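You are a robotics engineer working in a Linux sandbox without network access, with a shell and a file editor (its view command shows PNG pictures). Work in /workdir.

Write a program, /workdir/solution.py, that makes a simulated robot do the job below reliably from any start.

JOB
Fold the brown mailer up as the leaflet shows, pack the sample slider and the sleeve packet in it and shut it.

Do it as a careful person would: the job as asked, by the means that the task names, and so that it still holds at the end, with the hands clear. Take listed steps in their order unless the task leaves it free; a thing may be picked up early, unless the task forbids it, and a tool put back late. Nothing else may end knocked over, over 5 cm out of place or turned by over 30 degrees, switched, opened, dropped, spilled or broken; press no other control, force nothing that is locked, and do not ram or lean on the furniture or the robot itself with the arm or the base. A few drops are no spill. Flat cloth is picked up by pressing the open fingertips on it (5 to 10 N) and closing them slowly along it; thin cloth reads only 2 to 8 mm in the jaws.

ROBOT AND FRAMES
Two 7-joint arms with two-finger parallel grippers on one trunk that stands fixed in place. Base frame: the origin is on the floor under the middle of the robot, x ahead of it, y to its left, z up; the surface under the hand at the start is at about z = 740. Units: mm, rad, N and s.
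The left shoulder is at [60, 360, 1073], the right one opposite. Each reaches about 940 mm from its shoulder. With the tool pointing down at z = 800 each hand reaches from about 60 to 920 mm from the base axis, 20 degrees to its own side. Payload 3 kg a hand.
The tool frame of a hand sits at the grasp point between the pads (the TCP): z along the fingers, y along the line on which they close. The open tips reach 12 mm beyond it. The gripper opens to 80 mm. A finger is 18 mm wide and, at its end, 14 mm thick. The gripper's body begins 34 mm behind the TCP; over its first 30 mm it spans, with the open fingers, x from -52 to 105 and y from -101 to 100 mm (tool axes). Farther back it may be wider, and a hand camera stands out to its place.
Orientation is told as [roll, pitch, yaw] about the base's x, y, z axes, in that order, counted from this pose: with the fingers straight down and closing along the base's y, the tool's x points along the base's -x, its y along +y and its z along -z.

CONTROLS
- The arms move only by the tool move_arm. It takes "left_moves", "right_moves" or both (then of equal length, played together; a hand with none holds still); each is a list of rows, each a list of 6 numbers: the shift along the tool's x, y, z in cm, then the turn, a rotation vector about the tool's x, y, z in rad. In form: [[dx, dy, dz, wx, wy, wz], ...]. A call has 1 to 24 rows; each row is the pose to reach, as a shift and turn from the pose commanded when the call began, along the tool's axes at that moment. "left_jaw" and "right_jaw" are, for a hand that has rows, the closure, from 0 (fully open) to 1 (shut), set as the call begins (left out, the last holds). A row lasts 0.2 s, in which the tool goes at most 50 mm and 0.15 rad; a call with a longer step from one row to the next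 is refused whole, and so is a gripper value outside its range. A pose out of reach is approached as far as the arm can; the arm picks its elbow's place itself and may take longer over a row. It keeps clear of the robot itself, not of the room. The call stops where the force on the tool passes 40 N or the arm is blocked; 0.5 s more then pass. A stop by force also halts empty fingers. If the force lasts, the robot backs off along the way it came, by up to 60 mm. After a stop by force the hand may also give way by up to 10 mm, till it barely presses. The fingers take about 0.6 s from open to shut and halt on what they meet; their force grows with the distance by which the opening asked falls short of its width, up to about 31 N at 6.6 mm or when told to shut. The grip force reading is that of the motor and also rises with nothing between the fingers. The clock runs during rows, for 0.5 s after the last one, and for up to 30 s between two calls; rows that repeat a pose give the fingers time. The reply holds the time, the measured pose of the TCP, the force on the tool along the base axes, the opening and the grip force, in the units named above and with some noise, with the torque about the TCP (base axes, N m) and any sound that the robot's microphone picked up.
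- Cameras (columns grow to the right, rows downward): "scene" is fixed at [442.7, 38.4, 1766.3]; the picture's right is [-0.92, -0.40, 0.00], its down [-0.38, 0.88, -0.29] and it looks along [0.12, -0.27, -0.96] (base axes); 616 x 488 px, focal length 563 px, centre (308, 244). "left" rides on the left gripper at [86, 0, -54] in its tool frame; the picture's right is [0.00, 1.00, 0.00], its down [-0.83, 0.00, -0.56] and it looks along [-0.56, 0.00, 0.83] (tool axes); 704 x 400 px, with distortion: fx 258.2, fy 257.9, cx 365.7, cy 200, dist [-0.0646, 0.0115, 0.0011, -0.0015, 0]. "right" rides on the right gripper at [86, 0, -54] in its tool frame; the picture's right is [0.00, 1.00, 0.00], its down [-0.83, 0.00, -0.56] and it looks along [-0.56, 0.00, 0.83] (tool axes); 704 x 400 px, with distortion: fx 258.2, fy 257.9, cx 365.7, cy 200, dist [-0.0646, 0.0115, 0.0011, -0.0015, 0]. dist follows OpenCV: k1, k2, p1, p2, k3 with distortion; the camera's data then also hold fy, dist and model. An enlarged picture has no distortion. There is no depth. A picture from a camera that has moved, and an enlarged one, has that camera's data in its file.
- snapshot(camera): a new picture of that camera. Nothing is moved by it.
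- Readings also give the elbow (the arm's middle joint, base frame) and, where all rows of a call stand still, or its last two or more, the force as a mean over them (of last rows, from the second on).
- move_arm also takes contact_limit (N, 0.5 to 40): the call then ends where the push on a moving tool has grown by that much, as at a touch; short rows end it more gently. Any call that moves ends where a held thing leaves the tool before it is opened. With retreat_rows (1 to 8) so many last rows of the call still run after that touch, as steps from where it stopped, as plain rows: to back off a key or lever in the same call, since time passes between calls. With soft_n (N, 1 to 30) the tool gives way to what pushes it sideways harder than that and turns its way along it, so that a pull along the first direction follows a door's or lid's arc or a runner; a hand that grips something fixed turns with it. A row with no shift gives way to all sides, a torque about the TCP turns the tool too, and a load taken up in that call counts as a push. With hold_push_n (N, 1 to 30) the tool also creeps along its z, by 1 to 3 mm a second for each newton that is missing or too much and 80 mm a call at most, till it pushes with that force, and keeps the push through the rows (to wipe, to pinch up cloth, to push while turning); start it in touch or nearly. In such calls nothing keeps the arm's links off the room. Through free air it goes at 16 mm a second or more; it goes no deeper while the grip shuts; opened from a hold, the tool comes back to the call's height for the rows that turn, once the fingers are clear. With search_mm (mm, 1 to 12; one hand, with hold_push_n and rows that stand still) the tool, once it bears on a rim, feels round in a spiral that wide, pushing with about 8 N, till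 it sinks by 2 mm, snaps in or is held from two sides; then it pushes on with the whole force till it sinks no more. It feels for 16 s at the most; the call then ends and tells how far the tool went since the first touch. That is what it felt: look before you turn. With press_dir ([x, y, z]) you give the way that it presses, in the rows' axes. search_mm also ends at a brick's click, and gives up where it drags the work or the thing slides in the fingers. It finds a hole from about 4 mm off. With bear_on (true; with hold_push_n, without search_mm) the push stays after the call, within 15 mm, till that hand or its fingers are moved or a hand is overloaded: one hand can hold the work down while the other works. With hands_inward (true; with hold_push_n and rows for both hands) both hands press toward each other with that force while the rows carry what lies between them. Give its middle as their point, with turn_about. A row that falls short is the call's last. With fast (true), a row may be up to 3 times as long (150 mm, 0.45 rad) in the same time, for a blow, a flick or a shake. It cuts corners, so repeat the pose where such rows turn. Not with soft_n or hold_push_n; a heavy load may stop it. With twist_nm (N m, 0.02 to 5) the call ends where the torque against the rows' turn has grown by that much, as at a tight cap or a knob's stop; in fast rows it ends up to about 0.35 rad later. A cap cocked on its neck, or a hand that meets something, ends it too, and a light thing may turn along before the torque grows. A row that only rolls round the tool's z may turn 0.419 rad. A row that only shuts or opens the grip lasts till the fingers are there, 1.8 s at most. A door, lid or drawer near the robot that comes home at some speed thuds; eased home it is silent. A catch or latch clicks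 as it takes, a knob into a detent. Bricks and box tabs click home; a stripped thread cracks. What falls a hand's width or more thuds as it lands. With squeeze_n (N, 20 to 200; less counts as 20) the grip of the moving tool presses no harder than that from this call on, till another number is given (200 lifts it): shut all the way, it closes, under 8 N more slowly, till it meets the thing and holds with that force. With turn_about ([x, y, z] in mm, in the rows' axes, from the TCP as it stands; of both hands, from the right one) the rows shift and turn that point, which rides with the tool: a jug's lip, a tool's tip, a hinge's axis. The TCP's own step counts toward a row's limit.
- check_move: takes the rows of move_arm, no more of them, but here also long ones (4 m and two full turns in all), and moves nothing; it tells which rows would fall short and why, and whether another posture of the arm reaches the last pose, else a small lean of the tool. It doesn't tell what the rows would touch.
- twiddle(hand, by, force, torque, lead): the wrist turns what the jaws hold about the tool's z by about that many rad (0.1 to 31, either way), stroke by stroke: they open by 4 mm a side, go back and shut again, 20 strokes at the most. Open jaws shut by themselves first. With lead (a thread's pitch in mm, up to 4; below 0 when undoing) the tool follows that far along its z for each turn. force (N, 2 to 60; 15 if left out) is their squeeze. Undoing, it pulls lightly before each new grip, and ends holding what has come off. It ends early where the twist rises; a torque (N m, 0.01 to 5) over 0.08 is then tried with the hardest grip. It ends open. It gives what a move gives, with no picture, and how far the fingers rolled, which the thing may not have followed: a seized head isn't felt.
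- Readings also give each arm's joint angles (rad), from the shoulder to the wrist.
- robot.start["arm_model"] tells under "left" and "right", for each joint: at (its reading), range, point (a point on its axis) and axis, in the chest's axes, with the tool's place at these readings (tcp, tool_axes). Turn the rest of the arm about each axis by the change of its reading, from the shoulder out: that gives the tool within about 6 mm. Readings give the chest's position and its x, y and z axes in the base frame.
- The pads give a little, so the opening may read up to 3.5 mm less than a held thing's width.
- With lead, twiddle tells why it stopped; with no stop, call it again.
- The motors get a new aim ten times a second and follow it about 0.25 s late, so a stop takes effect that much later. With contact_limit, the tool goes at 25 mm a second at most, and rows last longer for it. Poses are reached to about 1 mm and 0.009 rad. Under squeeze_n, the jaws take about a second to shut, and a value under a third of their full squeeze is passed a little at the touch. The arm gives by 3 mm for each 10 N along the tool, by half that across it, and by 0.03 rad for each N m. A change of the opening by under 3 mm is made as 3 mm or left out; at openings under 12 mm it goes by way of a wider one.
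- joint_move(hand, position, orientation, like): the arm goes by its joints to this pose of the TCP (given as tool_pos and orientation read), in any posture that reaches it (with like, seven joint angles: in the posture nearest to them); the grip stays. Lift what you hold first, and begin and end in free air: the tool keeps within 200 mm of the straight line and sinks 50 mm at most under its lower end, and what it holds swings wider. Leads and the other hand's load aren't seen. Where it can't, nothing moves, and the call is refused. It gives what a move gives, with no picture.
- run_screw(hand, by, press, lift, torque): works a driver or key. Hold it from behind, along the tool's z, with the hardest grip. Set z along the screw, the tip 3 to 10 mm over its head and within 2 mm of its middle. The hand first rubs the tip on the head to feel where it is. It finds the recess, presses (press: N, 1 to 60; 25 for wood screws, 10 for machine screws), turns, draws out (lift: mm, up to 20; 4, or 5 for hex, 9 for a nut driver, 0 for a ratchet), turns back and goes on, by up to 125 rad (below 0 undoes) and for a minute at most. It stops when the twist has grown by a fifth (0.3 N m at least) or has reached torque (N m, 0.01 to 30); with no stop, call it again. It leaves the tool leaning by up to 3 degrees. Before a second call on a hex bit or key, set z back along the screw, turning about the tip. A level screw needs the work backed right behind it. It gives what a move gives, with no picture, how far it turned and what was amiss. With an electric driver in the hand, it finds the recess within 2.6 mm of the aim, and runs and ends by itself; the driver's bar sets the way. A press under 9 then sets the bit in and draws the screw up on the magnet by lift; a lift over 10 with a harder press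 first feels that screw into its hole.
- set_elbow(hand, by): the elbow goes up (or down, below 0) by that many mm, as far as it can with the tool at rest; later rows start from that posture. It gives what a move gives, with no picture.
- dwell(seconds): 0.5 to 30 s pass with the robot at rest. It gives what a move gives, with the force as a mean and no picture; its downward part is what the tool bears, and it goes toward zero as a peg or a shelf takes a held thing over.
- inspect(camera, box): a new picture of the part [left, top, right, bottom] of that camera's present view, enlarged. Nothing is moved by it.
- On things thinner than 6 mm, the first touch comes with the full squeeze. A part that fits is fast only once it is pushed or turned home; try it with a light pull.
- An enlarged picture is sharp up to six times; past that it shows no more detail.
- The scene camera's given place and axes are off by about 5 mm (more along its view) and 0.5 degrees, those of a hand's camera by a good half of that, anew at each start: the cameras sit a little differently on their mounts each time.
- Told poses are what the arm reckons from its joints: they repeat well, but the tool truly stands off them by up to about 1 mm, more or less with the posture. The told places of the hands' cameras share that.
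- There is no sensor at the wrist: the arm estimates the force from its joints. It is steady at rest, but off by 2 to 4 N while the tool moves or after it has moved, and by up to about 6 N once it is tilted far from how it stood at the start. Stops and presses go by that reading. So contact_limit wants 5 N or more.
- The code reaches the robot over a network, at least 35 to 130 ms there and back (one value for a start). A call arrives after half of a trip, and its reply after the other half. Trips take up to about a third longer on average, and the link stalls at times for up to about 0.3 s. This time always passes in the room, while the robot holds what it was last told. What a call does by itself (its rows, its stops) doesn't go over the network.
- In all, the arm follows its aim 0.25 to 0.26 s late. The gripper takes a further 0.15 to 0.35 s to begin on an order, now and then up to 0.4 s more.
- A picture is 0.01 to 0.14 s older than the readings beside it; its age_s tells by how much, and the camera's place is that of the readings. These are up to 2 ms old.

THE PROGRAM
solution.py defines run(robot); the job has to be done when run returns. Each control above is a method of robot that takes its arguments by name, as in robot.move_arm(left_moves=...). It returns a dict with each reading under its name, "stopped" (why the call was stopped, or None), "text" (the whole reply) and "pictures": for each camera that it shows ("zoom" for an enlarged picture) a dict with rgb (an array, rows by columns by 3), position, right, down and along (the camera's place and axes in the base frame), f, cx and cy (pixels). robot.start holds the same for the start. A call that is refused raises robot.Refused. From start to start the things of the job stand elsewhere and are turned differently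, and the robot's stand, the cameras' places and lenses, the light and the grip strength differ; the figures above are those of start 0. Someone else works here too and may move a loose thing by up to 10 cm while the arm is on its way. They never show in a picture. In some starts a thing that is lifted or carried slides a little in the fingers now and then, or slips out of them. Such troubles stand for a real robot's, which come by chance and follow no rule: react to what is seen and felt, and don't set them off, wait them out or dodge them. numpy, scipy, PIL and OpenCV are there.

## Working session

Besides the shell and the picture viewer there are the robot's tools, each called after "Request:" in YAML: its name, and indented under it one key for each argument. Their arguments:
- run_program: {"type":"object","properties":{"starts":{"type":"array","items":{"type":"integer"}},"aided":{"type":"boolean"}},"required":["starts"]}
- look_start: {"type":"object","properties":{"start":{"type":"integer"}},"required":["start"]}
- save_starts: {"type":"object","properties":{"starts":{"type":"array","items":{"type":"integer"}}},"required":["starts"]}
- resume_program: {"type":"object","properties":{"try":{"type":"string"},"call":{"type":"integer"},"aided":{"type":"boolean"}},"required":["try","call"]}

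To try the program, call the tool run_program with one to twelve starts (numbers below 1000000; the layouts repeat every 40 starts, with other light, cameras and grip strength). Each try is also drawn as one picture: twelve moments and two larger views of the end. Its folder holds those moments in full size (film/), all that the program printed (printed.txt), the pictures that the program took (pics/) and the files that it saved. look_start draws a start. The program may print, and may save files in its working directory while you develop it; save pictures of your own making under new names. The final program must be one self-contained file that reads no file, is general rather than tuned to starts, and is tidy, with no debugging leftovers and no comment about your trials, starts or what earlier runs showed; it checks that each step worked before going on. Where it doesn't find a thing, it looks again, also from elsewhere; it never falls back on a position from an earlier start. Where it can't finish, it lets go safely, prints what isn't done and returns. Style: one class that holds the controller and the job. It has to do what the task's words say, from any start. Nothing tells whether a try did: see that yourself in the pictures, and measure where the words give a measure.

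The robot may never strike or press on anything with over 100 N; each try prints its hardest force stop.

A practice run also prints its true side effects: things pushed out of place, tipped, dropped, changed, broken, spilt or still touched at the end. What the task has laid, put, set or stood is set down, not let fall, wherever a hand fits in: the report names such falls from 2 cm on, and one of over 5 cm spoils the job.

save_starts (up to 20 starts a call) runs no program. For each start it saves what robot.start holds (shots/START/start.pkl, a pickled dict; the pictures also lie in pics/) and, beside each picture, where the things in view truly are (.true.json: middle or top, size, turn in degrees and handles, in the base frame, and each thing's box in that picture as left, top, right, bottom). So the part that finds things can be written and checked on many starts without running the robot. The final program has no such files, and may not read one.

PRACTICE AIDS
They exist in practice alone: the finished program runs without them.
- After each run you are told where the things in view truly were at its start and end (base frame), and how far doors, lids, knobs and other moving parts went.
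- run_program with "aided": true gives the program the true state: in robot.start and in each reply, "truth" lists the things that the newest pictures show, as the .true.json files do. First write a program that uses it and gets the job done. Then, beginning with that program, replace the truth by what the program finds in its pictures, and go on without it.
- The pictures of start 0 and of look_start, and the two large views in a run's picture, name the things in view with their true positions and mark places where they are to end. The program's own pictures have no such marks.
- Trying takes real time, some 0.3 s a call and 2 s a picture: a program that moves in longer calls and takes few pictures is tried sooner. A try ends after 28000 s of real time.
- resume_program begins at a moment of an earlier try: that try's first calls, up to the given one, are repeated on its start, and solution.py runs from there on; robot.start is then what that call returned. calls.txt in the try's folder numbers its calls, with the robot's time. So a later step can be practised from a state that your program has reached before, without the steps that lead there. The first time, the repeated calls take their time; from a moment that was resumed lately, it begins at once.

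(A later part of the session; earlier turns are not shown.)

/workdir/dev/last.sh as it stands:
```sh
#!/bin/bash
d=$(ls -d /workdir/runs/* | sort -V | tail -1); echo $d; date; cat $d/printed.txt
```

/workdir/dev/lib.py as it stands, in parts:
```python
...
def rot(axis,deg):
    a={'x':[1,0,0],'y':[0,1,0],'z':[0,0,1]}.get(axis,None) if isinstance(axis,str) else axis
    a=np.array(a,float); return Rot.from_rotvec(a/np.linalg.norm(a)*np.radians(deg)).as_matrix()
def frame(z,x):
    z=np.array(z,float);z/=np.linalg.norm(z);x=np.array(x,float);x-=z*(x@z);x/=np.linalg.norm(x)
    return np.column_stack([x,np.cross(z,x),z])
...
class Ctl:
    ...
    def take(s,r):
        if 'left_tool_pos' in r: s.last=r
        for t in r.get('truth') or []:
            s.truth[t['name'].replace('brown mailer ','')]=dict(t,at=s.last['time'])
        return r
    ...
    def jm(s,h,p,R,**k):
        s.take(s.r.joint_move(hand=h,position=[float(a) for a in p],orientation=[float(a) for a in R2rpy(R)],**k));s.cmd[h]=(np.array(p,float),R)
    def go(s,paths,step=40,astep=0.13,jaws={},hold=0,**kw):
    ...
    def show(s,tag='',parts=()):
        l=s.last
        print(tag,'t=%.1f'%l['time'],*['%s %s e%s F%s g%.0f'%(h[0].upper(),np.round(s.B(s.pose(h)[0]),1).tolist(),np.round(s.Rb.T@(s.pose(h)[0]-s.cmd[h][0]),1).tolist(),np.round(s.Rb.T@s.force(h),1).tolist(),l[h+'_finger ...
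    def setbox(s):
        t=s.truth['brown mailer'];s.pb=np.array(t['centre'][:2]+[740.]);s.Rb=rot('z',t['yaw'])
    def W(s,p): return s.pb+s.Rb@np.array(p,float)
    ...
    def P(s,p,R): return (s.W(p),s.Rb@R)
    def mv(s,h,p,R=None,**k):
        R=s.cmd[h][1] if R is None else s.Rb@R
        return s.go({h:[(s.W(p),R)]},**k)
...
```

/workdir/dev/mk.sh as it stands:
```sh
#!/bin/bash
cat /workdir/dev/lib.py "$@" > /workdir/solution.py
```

Request:
run_program:
  starts: [3]
  aided: true

```text
start 3: the program ran to its end; ended at 195 s after 43 calls; force stops 0; side effects: sample box lid is still touched; picture: runs/013_start3/film.png
truly, at the start (base frame, mm): brown mailer middle [489.0, -90.0, 741.0], turned -85.0 degrees; sample slider middle [486.0, 279.0, 749.0], turned 120.0 degrees; brown mailer inside top [493.0, -90.0, 743.0], turned -85.0 degrees; sleeve packet middle [628.0, -354.0, 749.0], turned -131.0 degrees; brown mailer right wall top middle [503.0, -249.0, 741.0], turned to 0.0 degrees (shut 90.0, open 0.0); brown mailer right outer wall middle [500.0, -215.0, 741.0], turned to -0.0 degrees (shut 90.0, open 0.0); brown mailer right inner wall middle [506.0, -283.0, 741.0], turned to 0.0 degrees (shut 90.0, open 0.0); brown mailer right front ear middle [415.0, -210.0, 741.0], turned to -0.0 degrees (shut 90.0, open 0.0); brown mailer left back ear middle [564.0, 30.0, 741.0], turned to 0.0 degrees (shut 90.0, open 0.0); brown mailer left lid wing middle [650.0, 29.0, 741.0], turned to 0.0 degrees (shut 90.0, open 0.0); brown mailer left inner wall middle [473.0, 103.0, 741.0], turned to 0.0 degrees (shut 90.0, open 0.0); brown mailer left wall top middle [476.0, 69.0, 741.0], turned to 0.0 degrees (shut 90.0, open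 0.0); brown mailer right back ear middle [583.0, -196.0, 741.0], turned to 0.0 degrees (shut 90.0, open 0.0); brown mailer left outer wall middle [479.0, 35.0, 741.0], turned to -0.0 degrees (shut 90.0, open 0.0); brown mailer front wall middle [404.0, -97.0, 741.0], turned to 0.0 degrees (shut 90.0, open 0.0); brown mailer back wall middle [575.0, -83.0, 741.0], turned to -0.0 degrees (shut 90.0, open 0.0)
truly, at the end (base frame, mm): brown mailer middle [493.0, -92.0, 742.0], turned -85.0 degrees; sample slider middle [486.0, 279.0, 749.0], turned 120.0 degrees; brown mailer inside top [497.0, -91.0, 743.0], turned -85.0 degrees; sleeve packet middle [628.0, -354.0, 749.0], turned -131.0 degrees; brown mailer back wall middle [579.0, -84.0, 741.0], turned to -0.0 degrees (shut 90.0, open 0.0); brown mailer lid middle [662.0, -76.0, 741.0], turned to 0.0 degrees (shut 90.0, open 0.0); brown mailer front wall middle [408.0, -100.0, 742.0], turned to 0.0 degrees (shut 90.0, open 0.0); brown mailer right front ear middle [420.0, -213.0, 742.0], turned to -0.0 degrees (shut 90.0, open 0.0); brown mailer left lid wing middle [652.0, 29.0, 742.0], turned to 0.1 degrees (shut 90.0, open 0.0); brown mailer right lid wing middle [672.0, -181.0, 742.0], turned to 0.1 degrees (shut 90.0, open 0.0); brown mailer left back ear middle [566.0, 29.0, 742.0], turned to 0.1 degrees (shut 90.0, open 0.0); brown mailer right back ear middle [588.0, -197.0, 742.0], turned to 0.1 degrees (shut 90.0, open 0.0); brown mailer tuck flap middle [742.0, -69.0, 741.0], turned to 0.0 degrees (shut 90.0, open 0.0); brown mailer right outer wall middle [505.0, -216.0, 742.0], turned to -0.0 degrees (shut 90.0, open 0.0); brown mailer left front ear middle [399.0, 14.0, 742.0], turned to 0.0 degrees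 (shut 90.0, open 0.0); brown mailer right wall top middle [508.0, -251.0, 741.0], turned to -0.0 degrees (shut 90.0, open 0.0)
truly, parts that move: brown mailer right wall top turns from 90 (shut) to 0 (open) degrees: 0 at the start, 0 to 0 on the way, -0 at the end; brown mailer right outer wall turns from 90 (shut) to 0 (open) degrees: -0 at the start, -0 to -0 on the way, -0 at the end; brown mailer right inner wall turns from 90 (shut) to 0 (open) degrees: 0 at the start, 0 to 0 on the way, 0 at the end; brown mailer right front ear turns from 90 (shut) to 0 (open) degrees: -0 at the start, -0 to -0 on the way, -0 at the end; brown mailer left back ear turns from 90 (shut) to 0 (open) degrees: 0 at the start, 0 to 0.1 on the way, 0.1 at the end; brown mailer left lid wing turns from 90 (shut) to 0 (open) degrees: 0 at the start, 0 to 0.1 on the way, 0.1 at the end; brown mailer left inner wall turns from 90 (shut) to 0 (open) degrees: 0 at the start, 0 to 0 on the way, 0 at the end; brown mailer left wall top turns from 90 (shut) to 0 (open) degrees: 0 at the start, 0 to 0 on the way, -0 at the end
 [0.0, 131.1, 16.8] e[0.0, 1.1, 5.8] F[-2.3, -3.9, 11.4] g80 R [29.8, -117.6, 42.2] e[-0.2, 0.1, -0.2] F[0.6, 1.6, 1.0] g0 {'front wall': 0.0}
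  5s t=79.3 L [0.0, 131.1, 16.8] e[0.0, 1.1, 5.8] F[-2.4, -4.0, 11.1] g80 R [29.8, -117.6, 42.2] e[-0.2, 0.1, -0.2] F[0.8, 1.5, 1.0] g0 {'front wall': 0.0}
top 120 t=83.7 L [0.0, 131.2, 16.8] e[0.0, 1.2, 5.8] F[-2.7, -4.5, 11.4] g80 R [29.9, -37.3, 58.7] e[-0.1, -0.0, -0.1] F[-0.9, 0.8, 0.0] g0 {'front wall': 0.0}
  off t=87.0 L [0.0, 131.2, 16.8] e[0.0, 1.2, 5.8] F[-2.6, -4.4, 11.4] g80 R [29.8, -107.8, 51.0] e[-0.2, 0.3, 0.1] F[0.6, 2.1, 2.1] g0 {'front wall': 0.0}
  5s t=92.6 L [0.1, 131.2, 16.8] e[0.1, 1.2, 5.8] F[-2.7, -4.3, 11.4] g80 R [29.8, -107.8, 51.1] e[-0.2, 0.3, 0.2] F[0.4, 2.2, 2.2] g0 {'front wall': 0.0}
top 135 t=97.2 L [0.1, 131.3, 16.8] e[0.1, 1.3, 5.8] F[-2.5, -4.2, 11.1] g80 R [29.9, -26.4, 50.9] e[-0.1, -0.1, 0.1] F[-0.8, -0.6, 2.4] g0 {'front wall': 0.0}
  off t=100.3 L [0.1, 131.3, 16.8] e[0.1, 1.3, 5.8] F[-2.2, -4.0, 11.0] g80 R [29.5, -95.4, 56.5] e[-0.5, 0.0, 0.2] F[0.2, 3.7, 0.1] g0 {'front wall': 0.0}
  5s t=105.9 L [0.2, 131.3, 16.8] e[0.2, 1.3, 5.8] F[-2.1, -3.8, 11.2] g80 R [29.5, -95.4, 56.5] e[-0.5, 0.0, 0.2] F[0.2, 3.9, 0.1] g0 {'front wall': 0.0}
top 150 t=111.3 L [0.2, 131.3, 16.8] e[0.2, 1.3, 5.8] F[-1.9, -3.8, 11.1] g80 R [30.0, -18.0, 40.4] e[0.0, -0.3, 0.1] F[0.8, -0.9, 1.5] g0 {'front wall': 0.0}
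  off t=114.2 L [0.3, 131.4, 16.8] e[0.3, 1.4, 5.8] F[-2.3, -3.9, 11.0] g80 R [30.1, -80.8, 62.7] e[0.1, -0.3, 0.2] F[-0.7, 2.8, 0.9] g0 {'front wall': 0.0}
  5s t=119.8 L [0.3, 131.4, 16.8] e[0.3, 1.4, 5.8] F[-1.9, -3.3, 11.1] g80 R [30.1, -80.8, 62.7] e[0.1, -0.3, 0.2] F[-0.8, 2.7, 0.9] g0 {'front wall': 0.0}
top 165 t=125.9 L [0.7, 131.0, 17.2] e[0.7, 1.0, 6.2] F[-1.7, -3.4, 10.7] g80 R [30.1, -12.2, 27.8] e[0.1, -0.0, -0.1] F[-0.2, 0.8, 2.0] g0 {'front wall': 0.0}
  off t=128.7 L [0.7, 131.0, 17.2] e[0.7, 1.0, 6.2] F[-1.8, -3.6, 10.8] g80 R [30.2, -64.7, 64.6] e[0.2, -0.2, 0.0] F[0.1, 0.6, -0.5] g0 {'front wall': 0.0}
  5s t=134.2 L [0.7, 131.1, 17.2] e[0.7, 1.1, 6.2] F[-1.7, -3.4, 10.7] g80 R [30.1, -64.7, 64.6] e[0.1, -0.2, 0.0] F[0.1, 0.6, -0.6] g0 {'front wall': 0.0}
  30s t=164.8 L [0.8, 131.2, 17.2] e[0.8, 1.2, 6.2] F[-1.1, -3.1, 10.3] g80 R [30.2, -64.7, 64.6] e[0.2, -0.2, 0.0] F[0.2, 0.6, -0.6] g0 {'front wall': 0.0}
  60s t=195.3 L [0.9, 131.2, 17.2] e[0.9, 1.2, 6.2] F[-1.0, -2.6, 10.3] g80 R [30.2, -64.7, 64.6] e[0.2, -0.2, 0.0] F[0.2, 0.6, -0.6] g0 {'front wall': 0.0}
```

```bash
/workdir/dev/last.sh | cut -c1-220 | head -24
```

```text
/workdir/runs/013_start3
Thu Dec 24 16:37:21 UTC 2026
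press t=9.0 L [-9.1, 30.0, 16.7] e[0.9, 0.0, 8.7] F[-4.7, -6.6, 22.1] g80 R [30.2, -135.4, 20.6] e[0.2, -0.4, 0.6] F[-1.0, 0.9, 2.1] g0 {}
push t=12.5 L [-8.7, 32.4, 16.6] e[1.3, 2.4, 8.6] F[-1.4, -2.7, 18.9] g80 R [30.6, -122.2, 13.0] e[0.6, -2.9, 0.2] F[1.0, -7.5, 1.6] g0 {'front wall': -0.0}
a5 t=14.1 L [-8.7, 32.7, 16.6] e[1.3, 2.7, 8.6] F[-1.4, -2.4, 18.7] g80 R [30.8, -121.6, 17.0] e[0.8, -2.5, -1.2] F[0.6, -6.6, -1.6] g0 {'front wall': 3.6}
a10 t=15.7 L [-8.7, 32.8, 16.6] e[1.3, 2.8, 8.6] F[-1.3, -1.9, 18.4] g80 R [30.2, -121.2, 22.6] e[0.2, -2.6, -1.0] F[0.1, -3.2, -1.1] g0 {'front wall': 7.1}
a20 t=17.8 L [-8.7, 32.8, 16.6] e[1.3, 2.8, 8.6] F[-1.4, -2.2, 18.8] g80 R [30.1, -116.7, 34.5] e[0.1, 0.4, 0.4] F[-0.5, 1.4, 0.1] g0 {'front wall': -0.0}
a30 t=19.8 L [-8.7, 32.8, 16.6] e[1.3, 2.8, 8.6] F[-1.1, -2.3, 18.8] g80 R [29.5, -114.6, 42.1] e[-0.5, 0.1, -0.4] F[0.2, 0.8, 0.2] g0 {'front wall': -0.0}
a45 t=21.9 L [-8.6, 32.8, 16.6] e[1.4, 2.8, 8.6] F[-1.1, -2.1, 18.6] g80 R [29.9, -108.2, 51.4] e[-0.1, -0.1, 0.5] F[-1.1, 0.4, -0.1] g0 {'front wall': -0.0}
a60 t=24.3 L [-8.6, 32.8, 16.6] e[1.4, 2.8, 8.6] F[-1.3, -2.1, 18.6] g80 R [30.1, -95.6, 56.7] e[0.1, -0.1, 0.4] F[-0.9, 0.7, -1.7] g0 {'front wall': -0.0}
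off t=27.9 L [-8.6, 32.8, 16.6] e[1.4, 2.8, 8.6] F[-1.1, -2.0, 18.6] g80 R [29.9, -140.2, 24.9] e[-0.1, -0.2, -0.1] F[-0.3, 1.6, 2.4] g0 {'front wall': -0.0}
off t=38.4 L [-8.6, 32.8, 16.6] e[1.4, 2.8, 8.6] F[-1.0, -2.0, 18.7] g80 R [29.9, -140.1, 24.9] e[-0.1, -0.1, -0.1] F[-0.4, 1.6, 2.7] g0 {'front wall': -0.0}
moved t=42.1 L [-0.3, 130.9, 16.9] e[-0.3, 0.9, 5.9] F[-2.9, -4.3, 11.3] g80 R [29.9, -140.1, 24.9] e[-0.1, -0.1, -0.1] F[-0.6, 1.9, 2.6] g0 {'front wall': 0.0}
top 75 t=45.2 L [-0.2, 130.9, 16.9] e[-0.2, 0.9, 5.9] F[-2.9, -4.3, 11.3] g80 R [29.9, -80.5, 62.0] e[-0.1, 0.1, -0.5] F[-0.3, 0.3, -0.1] g0 {'front wall': 0.0}
  off t=48.2 L [-0.2, 130.9, 16.9] e[-0.2, 0.9, 5.9] F[-2.6, -4.0, 10.9] g80 R [29.9, -124.8, 23.7] e[-0.1, -0.2, 0.1] F[0.0, 1.3, 1.7] g0 {'front wall': 0.0}
  5s t=53.7 L [-0.2, 131.0, 16.9] e[-0.2, 1.0, 5.9] F[-2.4, -4.0, 11.1] g80 R [29.9, -124.8, 23.7] e[-0.1, -0.2, 0.1] F[-0.0, 1.1, 1.6] g0 {'front wall': 0.0}
top 90 t=57.5 L [-0.2, 131.0, 16.8] e[-0.2, 1.0, 5.8] F[-2.9, -4.3, 11.3] g80 R [29.9, -64.7, 64.6] e[-0.1, -0.2, 0.0] F[-1.1, 0.8, -0.8] g0 {'front wall': 0.0}
  off t=60.9 L [-0.1, 131.0, 16.8] e[-0.1, 1.0, 5.8] F[-2.7, -4.4, 11.5] g80 R [29.9, -124.0, 28.8] e[-0.1, -0.4, -0.1] F[0.2, 1.3, 3.0] g0 {'front wall': 0.0}
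  5s t=66.4 L [-0.1, 131.0, 16.8] e[-0.1, 1.0, 5.8] F[-2.4, -4.4, 11.3] g80 R [29.9, -123.9, 28.9] e[-0.1, -0.3, -0.0] F[0.3, 1.4, 3.1] g0 {'front wall': 0.0}
top 105 t=70.4 L [-0.1, 131.1, 16.8] e[-0.1, 1.1, 5.8] F[-2.5, -4.0, 11.3] g80 R [29.9, -50.3, 63.5] e[-0.1, -0.3, -0.1] F[-1.6, -0.6, 1.9] g0 {'front wall': 0.0}
  off t=73.8 L [0.0, 131.1, 16.8] e[0.0, 1.1, 5.8] F[-2.3, -3.9, 11.4] g80 R [29.8, -117.6, 42.2] e[-0.2, 0.1, -0.2] F[0.6, 1.6, 1.0] g0 {'front wall': 0.0}
  5s t=79.3 L [0.0, 131.1, 16.8] e[0.0, 1.1, 5.8] F[-2.4, -4.0, 11.1] g80 R [29.8, -117.6, 42.2] e[-0.2, 0.1, -0.2] F[0.8, 1.5, 1.0] g0 {'front wall': 0.0}
top 120 t=83.7 L [0.0, 131.2, 16.8] e[0.0, 1.2, 5.8] F[-2.7, -4.5, 11.4] g80 R [29.9, -37.3, 58.7] e[-0.1, -0.0, -0.1] F[-0.9, 0.8, 0.0] g0 {'front wall': 0.0}
  off t=87.0 L [0.0, 131.2, 16.8] e[0.0, 1.2, 5.8] F[-2.6, -4.4, 11.4] g80 R [29.8, -107.8, 51.0] e[-0.2, 0.3, 0.1] F[0.6, 2.1, 2.1] g0 {'front wall': 0.0}
```

```bash
cd /workdir; cat > dev/e2.py <<'EOF'
def run(robot):
    c=Ctl(robot);c.setbox()
    FW=['front wall']
    Rv=frame([0,0,-1],[1,0,0])
    RL=frame([0.15,0,-1],[-1,0,0]) 
    c.jm('left',c.W([-75,5,120]),c.Rb@RL)
    c.jm('right',c.W([60,-85,120]),c.Rb@Rv)
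    s=np.sign(-Rv[1,1])
    def at(y,z,phi):
        R=rot('x',phi)@Rv
        return c.P(np.array([60,y,z])-R@np.array([0,40*s,12.3]),R)
    c.go({'left':[c.P([-75,5,22],RL)],'right':[at(-122,10,3)]},jaws={'left':0,'right':0})
    c.mv('left',[-75,5,8],step=2,hold=2);c.show('press')
    def pt(a,push,r=62.3):
        t=np.radians(a)
        return at(-54-r*np.cos(t)+push,0.9+r*np.sin(t),3+min(3*a,35))
    for push in (5,7):
        c.go({'right':[at(-122,0.9,3)]},hold=1,step=3);c.show('down')
        c.go({'right':[pt(0,push)]},step=2);c.show(f'push',FW)
        c.go({'right':[pt(a,push) for a in (2,4,6,8,10,12,14)]},step=3);c.show(f'lift',FW)
        if c.truth['front wall']['now']>5: break
        c.go({'right':[at(-125,20,3)]})
    else: return
    for a in (20,30,45,60):
        c.go({'right':[pt(a,push)]},hold=2,step=3);c.show(f'a{a}',FW)
    c.go({'right':[pt(a,push) for a in (50,40,30,20)]+[at(-135,20,30)]},step=5,hold=2);c.show('off',FW)
    c.take(robot.dwell(seconds=10));c.show('off',FW)
    RR=frame([0,0,-1],[0,-1,0])
    c.mv('right',[30,-140,120]);c.mv('right',[30,-140,120],RR)
    c.mv('left',[-75,5,40]);c.mv('left',[-40,130,22]);c.mv('left',[-40,130,11],step=2);c.show('moved',FW)
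    def pt(a,push,r=62.3):
        t=np.radians(a)
        if a<=90: return [30,-54-r*np.cos(t)-9-1.5*np.sin(t)+push,12.8+r*np.sin(t)-10]
        r=52
        return [30,-54-r*np.cos(t)-8-1.5*np.sin(t),13+r*np.sin(t)-1.5*np.cos(t)]
    for top in (75,90,105,120,135,150,165):
        a0=max(c.truth['front wall']['now']-10,15)
        A=np.linspace(a0,top,8)
        c.go({'right':[c.P(pt(a,0),RR) for a in A]},step=10,hold=2);c.show(f'top {top}',FW)
        A=np.linspace(top,max(15,top-75),8)
        c.go({'right':[c.P(pt(a,0),RR) for a in A]},step=10,hold=2);c.show(f'  off',FW)
        c.take(robot.dwell(seconds=5));print(c.truth['front wall']['now'])
    c.take(robot.dwell(seconds=30));c.show('  30s',FW)
    robot.snapshot(camera='right');robot.snapshot(camera='scene')
EOF
dev/mk.sh dev/e2.py
```

```text
(no output)
```

Request:
run_program:
  starts: [3]
  aided: true

```text
start 3: the program ran to its end; ended at 182 s after 47 calls; force stops 1, the hardest at 40 N; side effects: sample box lid is still touched; picture: runs/014_start3/film.png
truly, at the start (base frame, mm): brown mailer middle [489.0, -90.0, 741.0], turned -85.0 degrees; sample slider middle [486.0, 279.0, 749.0], turned 120.0 degrees; brown mailer inside top [493.0, -90.0, 743.0], turned -85.0 degrees; sleeve packet middle [628.0, -354.0, 749.0], turned -131.0 degrees; brown mailer right wall top middle [503.0, -249.0, 741.0], turned to 0.0 degrees (shut 90.0, open 0.0); brown mailer right outer wall middle [500.0, -215.0, 741.0], turned to -0.0 degrees (shut 90.0, open 0.0); brown mailer right inner wall middle [506.0, -283.0, 741.0], turned to 0.0 degrees (shut 90.0, open 0.0); brown mailer right front ear middle [415.0, -210.0, 741.0], turned to -0.0 degrees (shut 90.0, open 0.0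); brown mailer left back ear middle [564.0, 30.0, 741.0], turned to 0.0 degrees (shut 90.0, open 0.0); brown mailer left lid wing middle [650.0, 29.0, 741.0], turned to 0.0 degrees (shut 90.0, open 0.0); brown mailer left inner wall middle [473.0, 103.0, 741.0], turned to 0.0 degrees (shut 90.0, open 0.0); brown mailer left wall top middle [476.0, 69.0, 741.0], turned to 0.0 degrees (shut 90.0, open 0.0); brown mailer right back ear middle [583.0, -196.0, 741.0], turned to 0.0 degrees (shut 90.0, open 0.0); brown mailer left outer wall middle [479.0, 35.0, 741.0], turned to -0.0 degrees (shut 90.0, open 0.0); brown mailer front wall middle [404.0, -97.0, 741.0], turned to 0.0 degrees (shut 90.0, open 0.0); brown mailer back wall middle [575.0, -83.0, 741.0], turned to -0.0 degrees (shut 90.0, open 0.0)
truly, at the end (base frame, mm): brown mailer middle [502.0, -91.0, 742.0], turned -83.0 degrees; sample slider middle [486.0, 279.0, 749.0], turned 120.0 degrees; brown mailer inside top [506.0, -91.0, 743.0], turned -83.0 degrees; sleeve packet middle [628.0, -354.0, 749.0], turned -131.0 degrees; brown mailer back wall middle [587.0, -81.0, 741.0], turned to -0.0 degrees (shut 90.0, open 0.0); brown mailer front wall middle [420.0, -101.0, 753.0], turned to 22.5 degrees (shut 90.0, open 0.0); brown mailer lid middle [671.0, -72.0, 741.0], turned to 0.0 degrees (shut 90.0, open 0.0); brown mailer left lid wing middle [658.0, 33.0, 742.0], turned to 1.2 degrees (shut 90.0, open 0.0); brown mailer left back ear middle [572.0, 31.0, 742.0], turned to 1.2 degrees (shut 90.0, open 0.0); brown mailer right front ear middle [434.0, -214.0, 753.0], turned to -0.0 degrees (shut 90.0, open 0.0); brown mailer tuck flap middle [750.0, -62.0, 742.0], turned to 0.0 degrees (shut 90.0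, open 0.0); brown mailer right outer wall middle [517.0, -216.0, 742.0], turned to 0.0 degrees (shut 90.0, open 0.0); brown mailer left front ear middle [408.0, 12.0, 753.0], turned to 0.7 degrees (shut 90.0, open 0.0); brown mailer left outer wall middle [488.0, 33.0, 742.0], turned to 0.1 degrees (shut 90.0, open 0.0); brown mailer right lid wing middle [683.0, -176.0, 742.0], turned to 0.0 degrees (shut 90.0, open 0.0); brown mailer right back ear middle [599.0, -195.0, 742.0], turned to 0.1 degrees (shut 90.0, open 0.0)
truly, parts that move: brown mailer right wall top turns from 90 (shut) to 0 (open) degrees: 0 at the start, -0.1 to 0 on the way, -0.1 at the end; brown mailer right outer wall turns from 90 (shut) to 0 (open) degrees: -0 at the start, -0 to 0.1 on the way, 0 at the end; brown mailer right inner wall turns from 90 (shut) to 0 (open) degrees: 0 at the start, 0 to 0 on the way, -0 at the end; brown mailer right front ear turns from 90 (shut) to 0 (open) degrees: -0 at the start, -0 to -0 on the way, -0 at the end; brown mailer left back ear turns from 90 (shut) to 0 (open) degrees: 0 at the start, 0 to 4.1 on the way, 1.2 at the end; brown mailer left lid wing turns from 90 (shut) to 0 (open) degrees: 0 at the start, 0 to 2.9 on the way, 1.2 at the end; brown mailer left inner wall turns from 90 (shut) to 0 (open) degrees: 0 at the start, 0 to 0 on the way, -0 at the end; brown mailer left wall top turns from 90 (shut) to 0 (open) degrees: 0 at the start, 0 to 0 on the way, -0 at the end
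'front wall': 63.3}
  off t=65.1 L [-40.0, 132.0, 16.6] e[-0.0, 2.0, 5.6] F[-0.4, 0.4, 9.9] g80 R [30.5, -123.8, 19.1] e[0.5, -0.3, 0.2] F[-0.5, 1.8, 2.2] g80 {'front wall': 30.0}
30.0
top 90 t=74.6 L [-40.1, 131.9, 16.6] e[-0.1, 1.9, 5.6] F[-0.9, 0.2, 9.9] g80 R [29.9, -64.7, 65.2] e[-0.1, -0.2, 0.1] F[-0.4, -0.6, 0.9] g80 {'front wall': 30.0}
  off t=78.6 L [-40.1, 131.9, 16.6] e[-0.1, 1.9, 5.6] F[-0.6, 0.2, 9.6] g80 R [29.8, -124.1, 18.6] e[-0.2, -0.5, -0.3] F[-0.7, 1.4, 2.7] g80 {'front wall': 30.0}
30.0
top 105 t=88.1 L [-40.1, 131.8, 16.6] e[-0.1, 1.8, 5.6] F[-0.4, 0.3, 9.4] g80 R [30.3, -49.9, 63.7] e[0.3, 0.1, 0.1] F[-1.3, 0.5, 1.3] g80 {'front wall': 30.0}
  off t=91.8 L [-40.1, 131.8, 16.6] e[-0.1, 1.8, 5.6] F[-0.5, 0.0, 9.6] g80 R [29.9, -117.7, 33.8] e[-0.1, -0.0, -0.2] F[0.2, 0.1, 2.9] g80 {'front wall': 30.0}
30.0
  NOTE ['stopped in row 11 (left hand): the force on the tool passed its limit at 40 N (the readings are from after the stop); the commanded pose is now the measured one']
top 120 t=100.0 L [-40.2, 132.1, 16.9] e[0.0, 0.0, 0.0] F[0.5, -1.2, 0.7] g80 R [30.3, -90.3, 62.9] e[0.0, 0.0, 0.0] F[-0.9, 1.5, 1.2] g80 {'front wall': 29.6}
  off t=104.5 L [-40.3, 132.1, 16.9] e[-0.1, 0.0, 0.0] F[1.0, -2.0, 0.8] g80 R [29.4, -108.3, 46.9] e[-0.6, -0.2, 0.0] F[0.1, 2.1, 0.7] g80 {'front wall': 29.6}
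29.6
top 135 t=114.5 L [-40.3, 132.1, 16.9] e[-0.1, 0.0, 0.0] F[1.4, -0.8, -0.5] g80 R [30.0, -27.1, 50.4] e[-0.0, -0.8, -0.4] F[-0.2, -0.4, 1.5] g80 {'front wall': 29.6}
  off t=117.6 L [-40.3, 132.1, 16.9] e[-0.1, 0.0, 0.0] F[1.5, -0.7, -0.4] g80 R [29.7, -95.9, 56.8] e[-0.3, -0.5, 0.0] F[-0.5, 2.0, 0.4] g80 {'front wall': 29.6}
29.6
top 150 t=128.2 L [-40.3, 132.1, 16.9] e[-0.1, 0.0, 0.0] F[-0.1, -1.0, -0.5] g80 R [30.1, -18.5, 39.8] e[0.1, -0.8, -0.5] F[-1.1, 0.3, 3.1] g80 {'front wall': 24.5}
  off t=131.1 L [-40.2, 132.0, 16.9] e[-0.0, -0.1, 0.0] F[-0.3, -1.3, -0.3] g80 R [29.5, -80.8, 62.3] e[-0.5, -0.2, -0.7] F[-0.4, 2.7, 1.4] g80 {'front wall': 24.5}
24.5
top 165 t=143.2 L [-40.3, 132.0, 16.9] e[-0.1, -0.1, 0.0] F[0.4, -3.0, -0.9] g80 R [29.9, -12.9, 27.9] e[-0.1, -0.7, -0.0] F[-0.5, 0.7, 1.2] g80 {'front wall': 22.4}
  off t=145.9 L [-40.3, 132.1, 16.9] e[-0.1, 0.0, 0.0] F[0.3, -2.8, 0.0] g80 R [30.0, -64.5, 64.7] e[-0.0, 0.0, -0.4] F[-0.3, 1.7, 1.3] g80 {'front wall': 22.4}
22.4
  30s t=182.1 L [-40.3, 132.1, 16.9] e[-0.1, 0.0, 0.0] F[0.3, -2.6, -0.3] g80 R [30.0, -64.5, 64.7] e[-0.0, 0.0, -0.4] F[-0.3, 1.7, 1.4] g80 {'front wall': 22.5}
```

```bash
/workdir/dev/last.sh | cut -c1-220 | head -20
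```

```text
/workdir/runs/014_start3
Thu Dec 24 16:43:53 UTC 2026
press t=8.5 L [-74.8, 5.6, 16.4] e[0.2, 0.6, 8.4] F[-4.5, -4.4, 19.4] g80 R [60.1, -83.1, 24.6] e[0.1, -0.4, 0.2] F[-0.2, 0.1, -0.8] g80 {}
down t=10.1 L [-74.7, 5.6, 16.4] e[0.3, 0.6, 8.4] F[-4.6, -4.0, 19.4] g80 R [60.2, -83.1, 16.1] e[0.2, -0.4, 0.8] F[0.4, 2.1, 1.4] g80 {}
push t=11.8 L [-74.6, 6.5, 16.3] e[0.4, 1.5, 8.3] F[-3.4, -2.5, 18.7] g80 R [60.2, -74.4, 14.8] e[0.2, -2.4, -0.5] F[2.9, -5.2, 1.9] g80 {'front wall': 0.0}
lift t=17.0 L [-74.1, 6.8, 16.3] e[0.9, 1.8, 8.3] F[-2.0, -1.0, 18.4] g80 R [59.9, -85.3, 50.6] e[-0.1, 0.2, 0.3] F[-0.2, 0.6, -2.5] g80 {'front wall': 1.0}
down t=20.8 L [-74.1, 6.8, 16.3] e[0.9, 1.8, 8.3] F[-2.1, -1.5, 18.9] g80 R [60.1, -83.2, 15.5] e[0.1, -0.5, 0.2] F[0.9, 0.0, 1.9] g80 {}
push t=22.8 L [-74.1, 7.0, 16.3] e[0.9, 2.0, 8.3] F[-1.8, -0.1, 17.6] g80 R [60.7, -73.4, 14.5] e[0.7, -3.4, -0.8] F[1.1, -8.5, 3.4] g80 {'front wall': 0.7}
lift t=26.7 L [-74.3, 7.5, 16.8] e[0.7, 2.5, 8.8] F[-1.5, 0.2, 18.1] g80 R [60.0, -86.2, 49.0] e[0.0, -2.7, -1.3] F[-0.4, -3.7, -2.5] g80 {'front wall': 9.5}
a20 t=28.3 L [-74.0, 7.8, 17.0] e[1.0, 2.8, 9.0] F[-1.0, 1.3, 18.1] g80 R [60.5, -84.1, 55.3] e[0.5, -2.5, -1.2] F[2.7, -4.8, -4.1] g80 {'front wall': 12.3}
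a30 t=30.1 L [-73.8, 8.3, 17.1] e[1.2, 3.3, 9.1] F[-0.6, 2.2, 18.3] g80 R [60.2, -80.8, 65.3] e[0.2, -3.7, -1.1] F[1.4, -5.8, -3.6] g80 {'front wall': 19.3}
a45 t=32.2 L [-73.6, 8.3, 16.6] e[1.4, 3.3, 8.6] F[0.1, 2.3, 17.0] g80 R [59.9, -69.2, 78.8] e[-0.1, -2.1, -0.5] F[-0.3, -3.7, -2.1] g80 {'front wall': 40.2}
a60 t=34.4 L [-73.7, 8.7, 16.7] e[1.3, 3.7, 8.7] F[-0.1, 4.2, 17.1] g80 R [60.3, -57.8, 88.2] e[0.3, -3.6, -1.0] F[0.7, -6.8, -2.0] g80 {'front wall': 52.2}
off t=38.9 L [-73.8, 8.2, 16.3] e[1.2, 3.2, 8.3] F[-0.5, 2.4, 16.1] g80 R [59.4, -106.9, 50.7] e[-0.6, -0.4, 0.0] F[-1.5, 2.4, -0.7] g80 {'front wall': 23.5}
off t=49.5 L [-73.7, 7.9, 16.3] e[1.3, 2.9, 8.3] F[-0.6, 2.0, 16.5] g80 R [59.4, -106.9, 50.7] e[-0.6, -0.4, 0.0] F[-1.7, 2.5, -0.6] g80 {'front wall': 23.5}
moved t=58.0 L [-40.1, 130.7, 16.5] e[-0.1, 0.7, 5.5] F[-2.0, -2.7, 10.7] g80 R [29.8, -140.5, 120.1] e[-0.2, -0.5, 0.1] F[-0.8, 2.1, 1.9] g80 {'front wall': 23.5}
top 75 t=62.5 L [-40.1, 132.0, 16.6] e[-0.1, 2.0, 5.6] F[-0.5, 0.9, 9.1] g80 R [29.7, -82.5, 64.5] e[-0.3, -1.9, 1.5] F[-0.1, -5.7, 8.3] g80 {'front wall': 63.3}
  off t=65.1 L [-40.0, 132.0, 16.6] e[-0.0, 2.0, 5.6] F[-0.4, 0.4, 9.9] g80 R [30.5, -123.8, 19.1] e[0.5, -0.3, 0.2] F[-0.5, 1.8, 2.2] g80 {'front wall': 30.0}
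30.0
top 90 t=74.6 L [-40.1, 131.9, 16.6] e[-0.1, 1.9, 5.6] F[-0.9, 0.2, 9.9] g80 R [29.9, -64.7, 65.2] e[-0.1, -0.2, 0.1] F[-0.4, -0.6, 0.9] g80 {'front wall': 30.0}
```

```bash
cd /workdir; cat runs/014_start3/calls.txt | sed -n 12,24p | tr '\n' ';'; cat > dev/e2.py <<'EOF'
def run(robot):
    c=Ctl(robot);c.setbox()
    FW=['front wall']
    RR=frame([0,0,-1],[0,-1,0])
    RL=frame([0.0,0,-1],[-1,0,0]) 
    c.mv('right',[30,-150,120]);c.mv('right',[30,-150,120],RR,jaws={'right':1})
    c.mv('left',[-75,5,40],jaws={'left':1});c.mv('left',[-40,170,22],RL);c.mv('left',[-40,170,8],step=2);c.show('moved',FW)
    def pt(a,r=48):
        t=np.radians(a);phi=max(0,min(45,85-a))
        R=rot('x',phi)@RR
        q=np.array([30,-54-r*np.cos(t)-1.5*np.sin(t),1.5+r*np.sin(t)-1.5*np.cos(t)])
        return c.P(q-R@np.array([-8 if a<150 else -6,0,11.5]),R)
    c.go({'right':[c.P([30,-150,40],rot('x',45)@RR)]})
    for top in (75,90,105,120,135,150,165,175):
        c.setbox()
        a0=max(c.truth['front wall']['now']-8,15)
        A=np.linspace(a0,top,8)
        c.go({'right':[pt(a) for a in A]},step=10,hold=2);c.show(f'top {top}',FW)
        A=np.linspace(top,max(20,top*0.5-10),8)
        c.go({'right':[pt(a) for a in A]},step=10,hold=2);c.show(f'  off',FW)
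    c.take(robot.dwell(seconds=30));c.show('  30s',FW)
    robot.snapshot(camera='right');robot.snapshot(camera='scene')
EOF
dev/mk.sh dev/e2.py
```

```text
12 28.3 s move_arm;13 30.1 s move_arm;14 32.2 s move_arm;15 34.4 s move_arm;16 38.9 s move_arm;17 49.5 s dwell;18 50.7 s move_arm;19 53.9 s move_arm;20 54.8 s move_arm;21 56.2 s move_arm;22 58.0 s move_arm;23 62.5 s move_arm;24 65.1 s move_arm;
```

Request:
resume_program:
  try: "runs/014_start3"
  call: 17
  aided: true

```text
start 3: the program ran to its end; ended at 143 s after 25 calls; force stops 4, the hardest at 52 N; side effects: sample box front is still touched; sample box back is still touched; picture: runs/015_start3/film.png
truly, at the start (base frame, mm): brown mailer middle [489.0, -90.0, 741.0], turned -85.0 degrees; sample slider middle [486.0, 279.0, 749.0], turned 120.0 degrees; brown mailer inside top [493.0, -90.0, 743.0], turned -85.0 degrees; sleeve packet middle [628.0, -354.0, 749.0], turned -131.0 degrees; brown mailer right wall top middle [503.0, -249.0, 741.0], turned to 0.0 degrees (shut 90.0, open 0.0); brown mailer right outer wall middle [500.0, -215.0, 741.0], turned to -0.0 degrees (shut 90.0, open 0.0); brown mailer right inner wall middle [506.0, -283.0, 741.0], turned to 0.0 degrees (shut 90.0, open 0.0); brown mailer right front ear middle [415.0, -210.0, 741.0], turned to -0.0 degrees (shut 90.0, open 0.0); brown mailer left back ear middle [564.0, 30.0, 741.0], turned to 0.0 degrees (shut 90.0, open 0.0); brown mailer left lid wing middle [650.0, 29.0, 741.0], turned to 0.0 degrees (shut 90.0, open 0.0); brown mailer left inner wall middle [473.0, 103.0, 741.0], turned to 0.0 degrees (shut 90.0, open 0.0); brown mailer left wall top middle [476.0, 69.0, 741.0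], turned to 0.0 degrees (shut 90.0, open 0.0); brown mailer right back ear middle [583.0, -196.0, 741.0], turned to 0.0 degrees (shut 90.0, open 0.0); brown mailer left outer wall middle [479.0, 35.0, 741.0], turned to -0.0 degrees (shut 90.0, open 0.0); brown mailer front wall middle [404.0, -97.0, 741.0], turned to 0.0 degrees (shut 90.0, open 0.0); brown mailer back wall middle [575.0, -83.0, 741.0], turned to -0.0 degrees (shut 90.0, open 0.0)
truly, at the end (base frame, mm): brown mailer middle [558.0, -86.0, 741.0], turned -83.0 degrees; sample slider middle [486.0, 279.0, 749.0], turned 120.0 degrees; brown mailer inside top [562.0, -85.0, 743.0], turned -83.0 degrees; sleeve packet middle [628.0, -354.0, 749.0], turned -131.0 degrees; brown mailer front wall middle [529.0, -89.0, 761.0], turned to 141.8 degrees (shut 90.0, open 0.0); brown mailer back wall middle [643.0, -76.0, 741.0], turned to -0.0 degrees (shut 90.0, open 0.0); brown mailer lid middle [726.0, -66.0, 741.0], turned to 0.0 degrees (shut 90.0, open 0.0); brown mailer left back ear middle [628.0, 37.0, 742.0], turned to 1.1 degrees (shut 90.0, open 0.0); brown mailer left lid wing middle [714.0, 39.0, 742.0], turned to 1.1 degrees (shut 90.0, open 0.0); brown mailer right front ear middle [538.0, -202.0, 764.0], turned to -12.0 degrees (shut 90.0, open 0.0); brown mailer right outer wall middle [573.0, -210.0, 742.0], turned to 0.1 degrees (shut 90.0, open 0.0); brown mailer left outer wall middle [543.0, 38.0, 742.0], turned to 0.1 degrees (shut 90.0, open 0.0); brown mailer right wall top middle [577.0, -244.0, 742.0], turned to -0.0 degrees (shut 90.0, open 0.0); brown mailer left front ear middle [511.0, 23.0, 764.0], turned to -12.0 degrees (shut 90.0, open 0.0); brown mailer tuck flap middle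 [806.0, -56.0, 742.0], turned to 0.1 degrees (shut 90.0, open 0.0); brown mailer right back ear middle [655.0, -189.0, 742.0], turned to 0.7 degrees (shut 90.0, open 0.0)
truly, parts that move: brown mailer right wall top turns from 90 (shut) to 0 (open) degrees: 0 at the start, -0.1 to 0 on the way, -0 at the end; brown mailer right outer wall turns from 90 (shut) to 0 (open) degrees: -0 at the start, -0 to 0.3 on the way, 0.1 at the end; brown mailer right inner wall turns from 90 (shut) to 0 (open) degrees: 0 at the start, 0 to 0 on the way, -0 at the end; brown mailer right front ear turns from 90 (shut) to 0 (open) degrees: -0 at the start, -12.2 to -0 on the way, -12 at the end; brown mailer left back ear turns from 90 (shut) to 0 (open) degrees: 0 at the start, 0 to 4.1 on the way, 1.1 at the end; brown mailer left lid wing turns from 90 (shut) to 0 (open) degrees: 0 at the start, 0 to 2.9 on the way, 1.1 at the end; brown mailer left inner wall turns from 90 (shut) to 0 (open) degrees: 0 at the start, 0 to 0 on the way, -0 at the end; brown mailer left wall top turns from 90 (shut) to 0 (open) degrees: 0 at the start, 0 to 0 on the way, 0 at the end
, -1.0] F[-1.7, 0.7, 0.3] g0 {'front wall': 52.4}
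top 120 t=87.3 L [-47.4, 143.9, 15.4] e[0.6, 0.3, 7.4] F[-3.2, -5.3, 28.6] g0 R [30.7, -40.3, 54.5] e[0.7, -1.0, -0.8] F[-0.4, -3.9, 2.2] g0 {'front wall': 122.8}
  off t=90.5 L [-47.3, 143.9, 15.4] e[0.7, 0.3, 7.4] F[-3.3, -5.4, 28.5] g0 R [30.6, -99.3, 41.5] e[0.6, -0.2, -0.6] F[-0.0, 0.9, 1.3] g0 {'front wall': 62.5}
top 135 t=93.7 L [-47.3, 144.2, 15.4] e[0.8, 0.6, 7.4] F[-2.8, -4.0, 28.1] g0 R [30.3, -32.0, 46.8] e[0.3, -2.8, -1.2] F[1.7, -7.7, 5.6] g0 {'front wall': 137.3}
  off t=96.8 L [-47.3, 144.2, 15.4] e[0.8, 0.6, 7.4] F[-2.7, -4.6, 28.5] g0 R [30.1, -93.4, 46.8] e[0.1, 0.1, -0.9] F[-0.7, 2.1, 0.1] g0 {'front wall': 70.7}
top 150 t=100.8 L [-48.8, 146.9, 15.5] e[-0.6, 4.3, 7.5] F[-2.2, 6.1, 24.0] g0 R [30.9, -24.2, 40.7] e[0.9, -5.0, 2.4] F[3.7, -17.3, 13.1] g0 {'front wall': 143.1}
  off t=104.8 L [-48.7, 146.9, 15.5] e[-0.5, 4.3, 7.5] F[-3.0, 5.2, 25.2] g0 R [30.3, -87.3, 52.1] e[0.3, -0.2, -0.3] F[-0.2, 0.0, -0.8] g0 {'front wall': 78.0}
  NOTE ['stopped in row 15 (right hand): the force on the tool passed its limit at 46 N (the readings are from after the stop); the commanded pose is now the measured one']
top 165 t=108.3 L [-48.0, 146.8, 15.6] e[0.0, 0.0, 0.0] F[-1.2, -1.9, 3.4] g0 R [31.2, -22.7, 43.7] e[0.0, 0.0, 0.0] F[0.2, -1.3, 8.3] g9 {'front wall': 140.4}
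  NOTE ['stopped in row 4 (right hand): the force on the tool passed its limit at 40 N (the readings are from after the stop); the commanded pose is now the measured one']
  off t=109.5 L [-47.8, 146.2, 15.7] e[0.0, 0.0, 0.0] F[-0.5, -0.3, 2.9] g0 R [28.5, -13.5, 42.6] e[0.0, 0.0, 0.0] F[1.0, -0.7, 6.9] g0 {'front wall': 141.5}
  NOTE ['stopped in row 8 (right hand): the force on the tool passed its limit at 52 N (the readings are from after the stop); the commanded pose is now the measured one']
top 175 t=111.5 L [-46.3, 129.7, 15.7] e[0.0, 0.0, 0.0] F[0.5, 0.1, 0.4] g0 R [29.5, -15.0, 41.6] e[0.0, 0.0, 0.0] F[-1.8, -2.2, 9.9] g0 {'front wall': 142.3}
  NOTE ['stopped in row 4 (right hand): the force on the tool passed its limit at 50 N (the readings are from after the stop); the commanded pose is now the measured one']
  off t=112.7 L [-46.6, 129.7, 15.7] e[0.0, 0.0, 0.0] F[-1.8, -1.6, 2.9] g0 R [29.1, -11.8, 41.9] e[0.0, 0.0, 0.0] F[-1.0, 0.5, 7.9] g0 {'front wall': 141.8}
  30s t=143.2 L [-46.4, 129.9, 15.7] e[0.2, 0.2, 0.0] F[-1.2, -1.3, 2.9] g0 R [29.1, -11.7, 41.8] e[0.0, 0.1, -0.1] F[-1.2, 0.3, 8.3] g0 {'front wall': 141.8}
```

```bash
/workdir/dev/last.sh | cut -c1-220 | head -12
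```

```text
/workdir/runs/015_start3
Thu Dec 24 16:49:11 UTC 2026
moved t=58.7 L [-40.1, 168.4, 15.2] e[-0.1, -1.6, 7.2] F[-6.9, -9.0, 29.5] g0 R [29.7, -149.9, 120.2] e[-0.3, 0.1, 0.2] F[0.5, 1.7, 1.8] g0 {'front wall': 23.4}
top 75 t=67.7 L [-46.4, 144.4, 15.4] e[0.6, -0.1, 7.4] F[-4.4, -6.3, 29.4] g0 R [30.6, -79.6, 56.8] e[0.6, -1.8, -0.6] F[1.6, -4.1, 0.7] g0 {'front wall': 73.1}
  off t=70.3 L [-46.4, 144.4, 15.4] e[0.6, -0.1, 7.4] F[-4.3, -6.5, 29.4] g0 R [30.5, -111.4, 24.5] e[0.5, -0.3, -0.3] F[-0.5, 0.7, 2.0] g0 {'front wall': 35.7}
top 90 t=73.6 L [-46.4, 143.6, 15.4] e[0.7, 0.1, 7.4] F[-3.8, -6.4, 29.0] g0 R [30.4, -64.4, 60.9] e[0.4, -0.9, -0.1] F[1.9, -4.5, 1.2] g0 {'front wall': 89.1}
  off t=77.2 L [-46.3, 143.7, 15.4] e[0.8, 0.2, 7.4] F[-4.2, -6.5, 29.3] g0 R [30.4, -107.9, 29.5] e[0.4, 0.1, -0.8] F[-0.6, 2.2, -0.6] g0 {'front wall': 44.2}
top 105 t=80.6 L [-47.2, 143.9, 15.4] e[0.8, 0.3, 7.4] F[-3.7, -5.8, 28.8] g0 R [29.8, -52.0, 59.7] e[-0.2, -1.0, -0.1] F[0.2, -4.0, 3.0] g0 {'front wall': 104.2}
  off t=84.0 L [-47.2, 144.0, 15.4] e[0.9, 0.4, 7.4] F[-3.4, -5.9, 28.9] g0 R [30.4, -104.3, 34.9] e[0.4, -0.3, -1.0] F[-1.7, 0.7, 0.3] g0 {'front wall': 52.4}
top 120 t=87.3 L [-47.4, 143.9, 15.4] e[0.6, 0.3, 7.4] F[-3.2, -5.3, 28.6] g0 R [30.7, -40.3, 54.5] e[0.7, -1.0, -0.8] F[-0.4, -3.9, 2.2] g0 {'front wall': 122.8}
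  off t=90.5 L [-47.3, 143.9, 15.4] e[0.7, 0.3, 7.4] F[-3.3, -5.4, 28.5] g0 R [30.6, -99.3, 41.5] e[0.6, -0.2, -0.6] F[-0.0, 0.9, 1.3] g0 {'front wall': 62.5}
top 135 t=93.7 L [-47.3, 144.2, 15.4] e[0.8, 0.6, 7.4] F[-2.8, -4.0, 28.1] g0 R [30.3, -32.0, 46.8] e[0.3, -2.8, -1.2] F[1.7, -7.7, 5.6] g0 {'front wall': 137.3}
```

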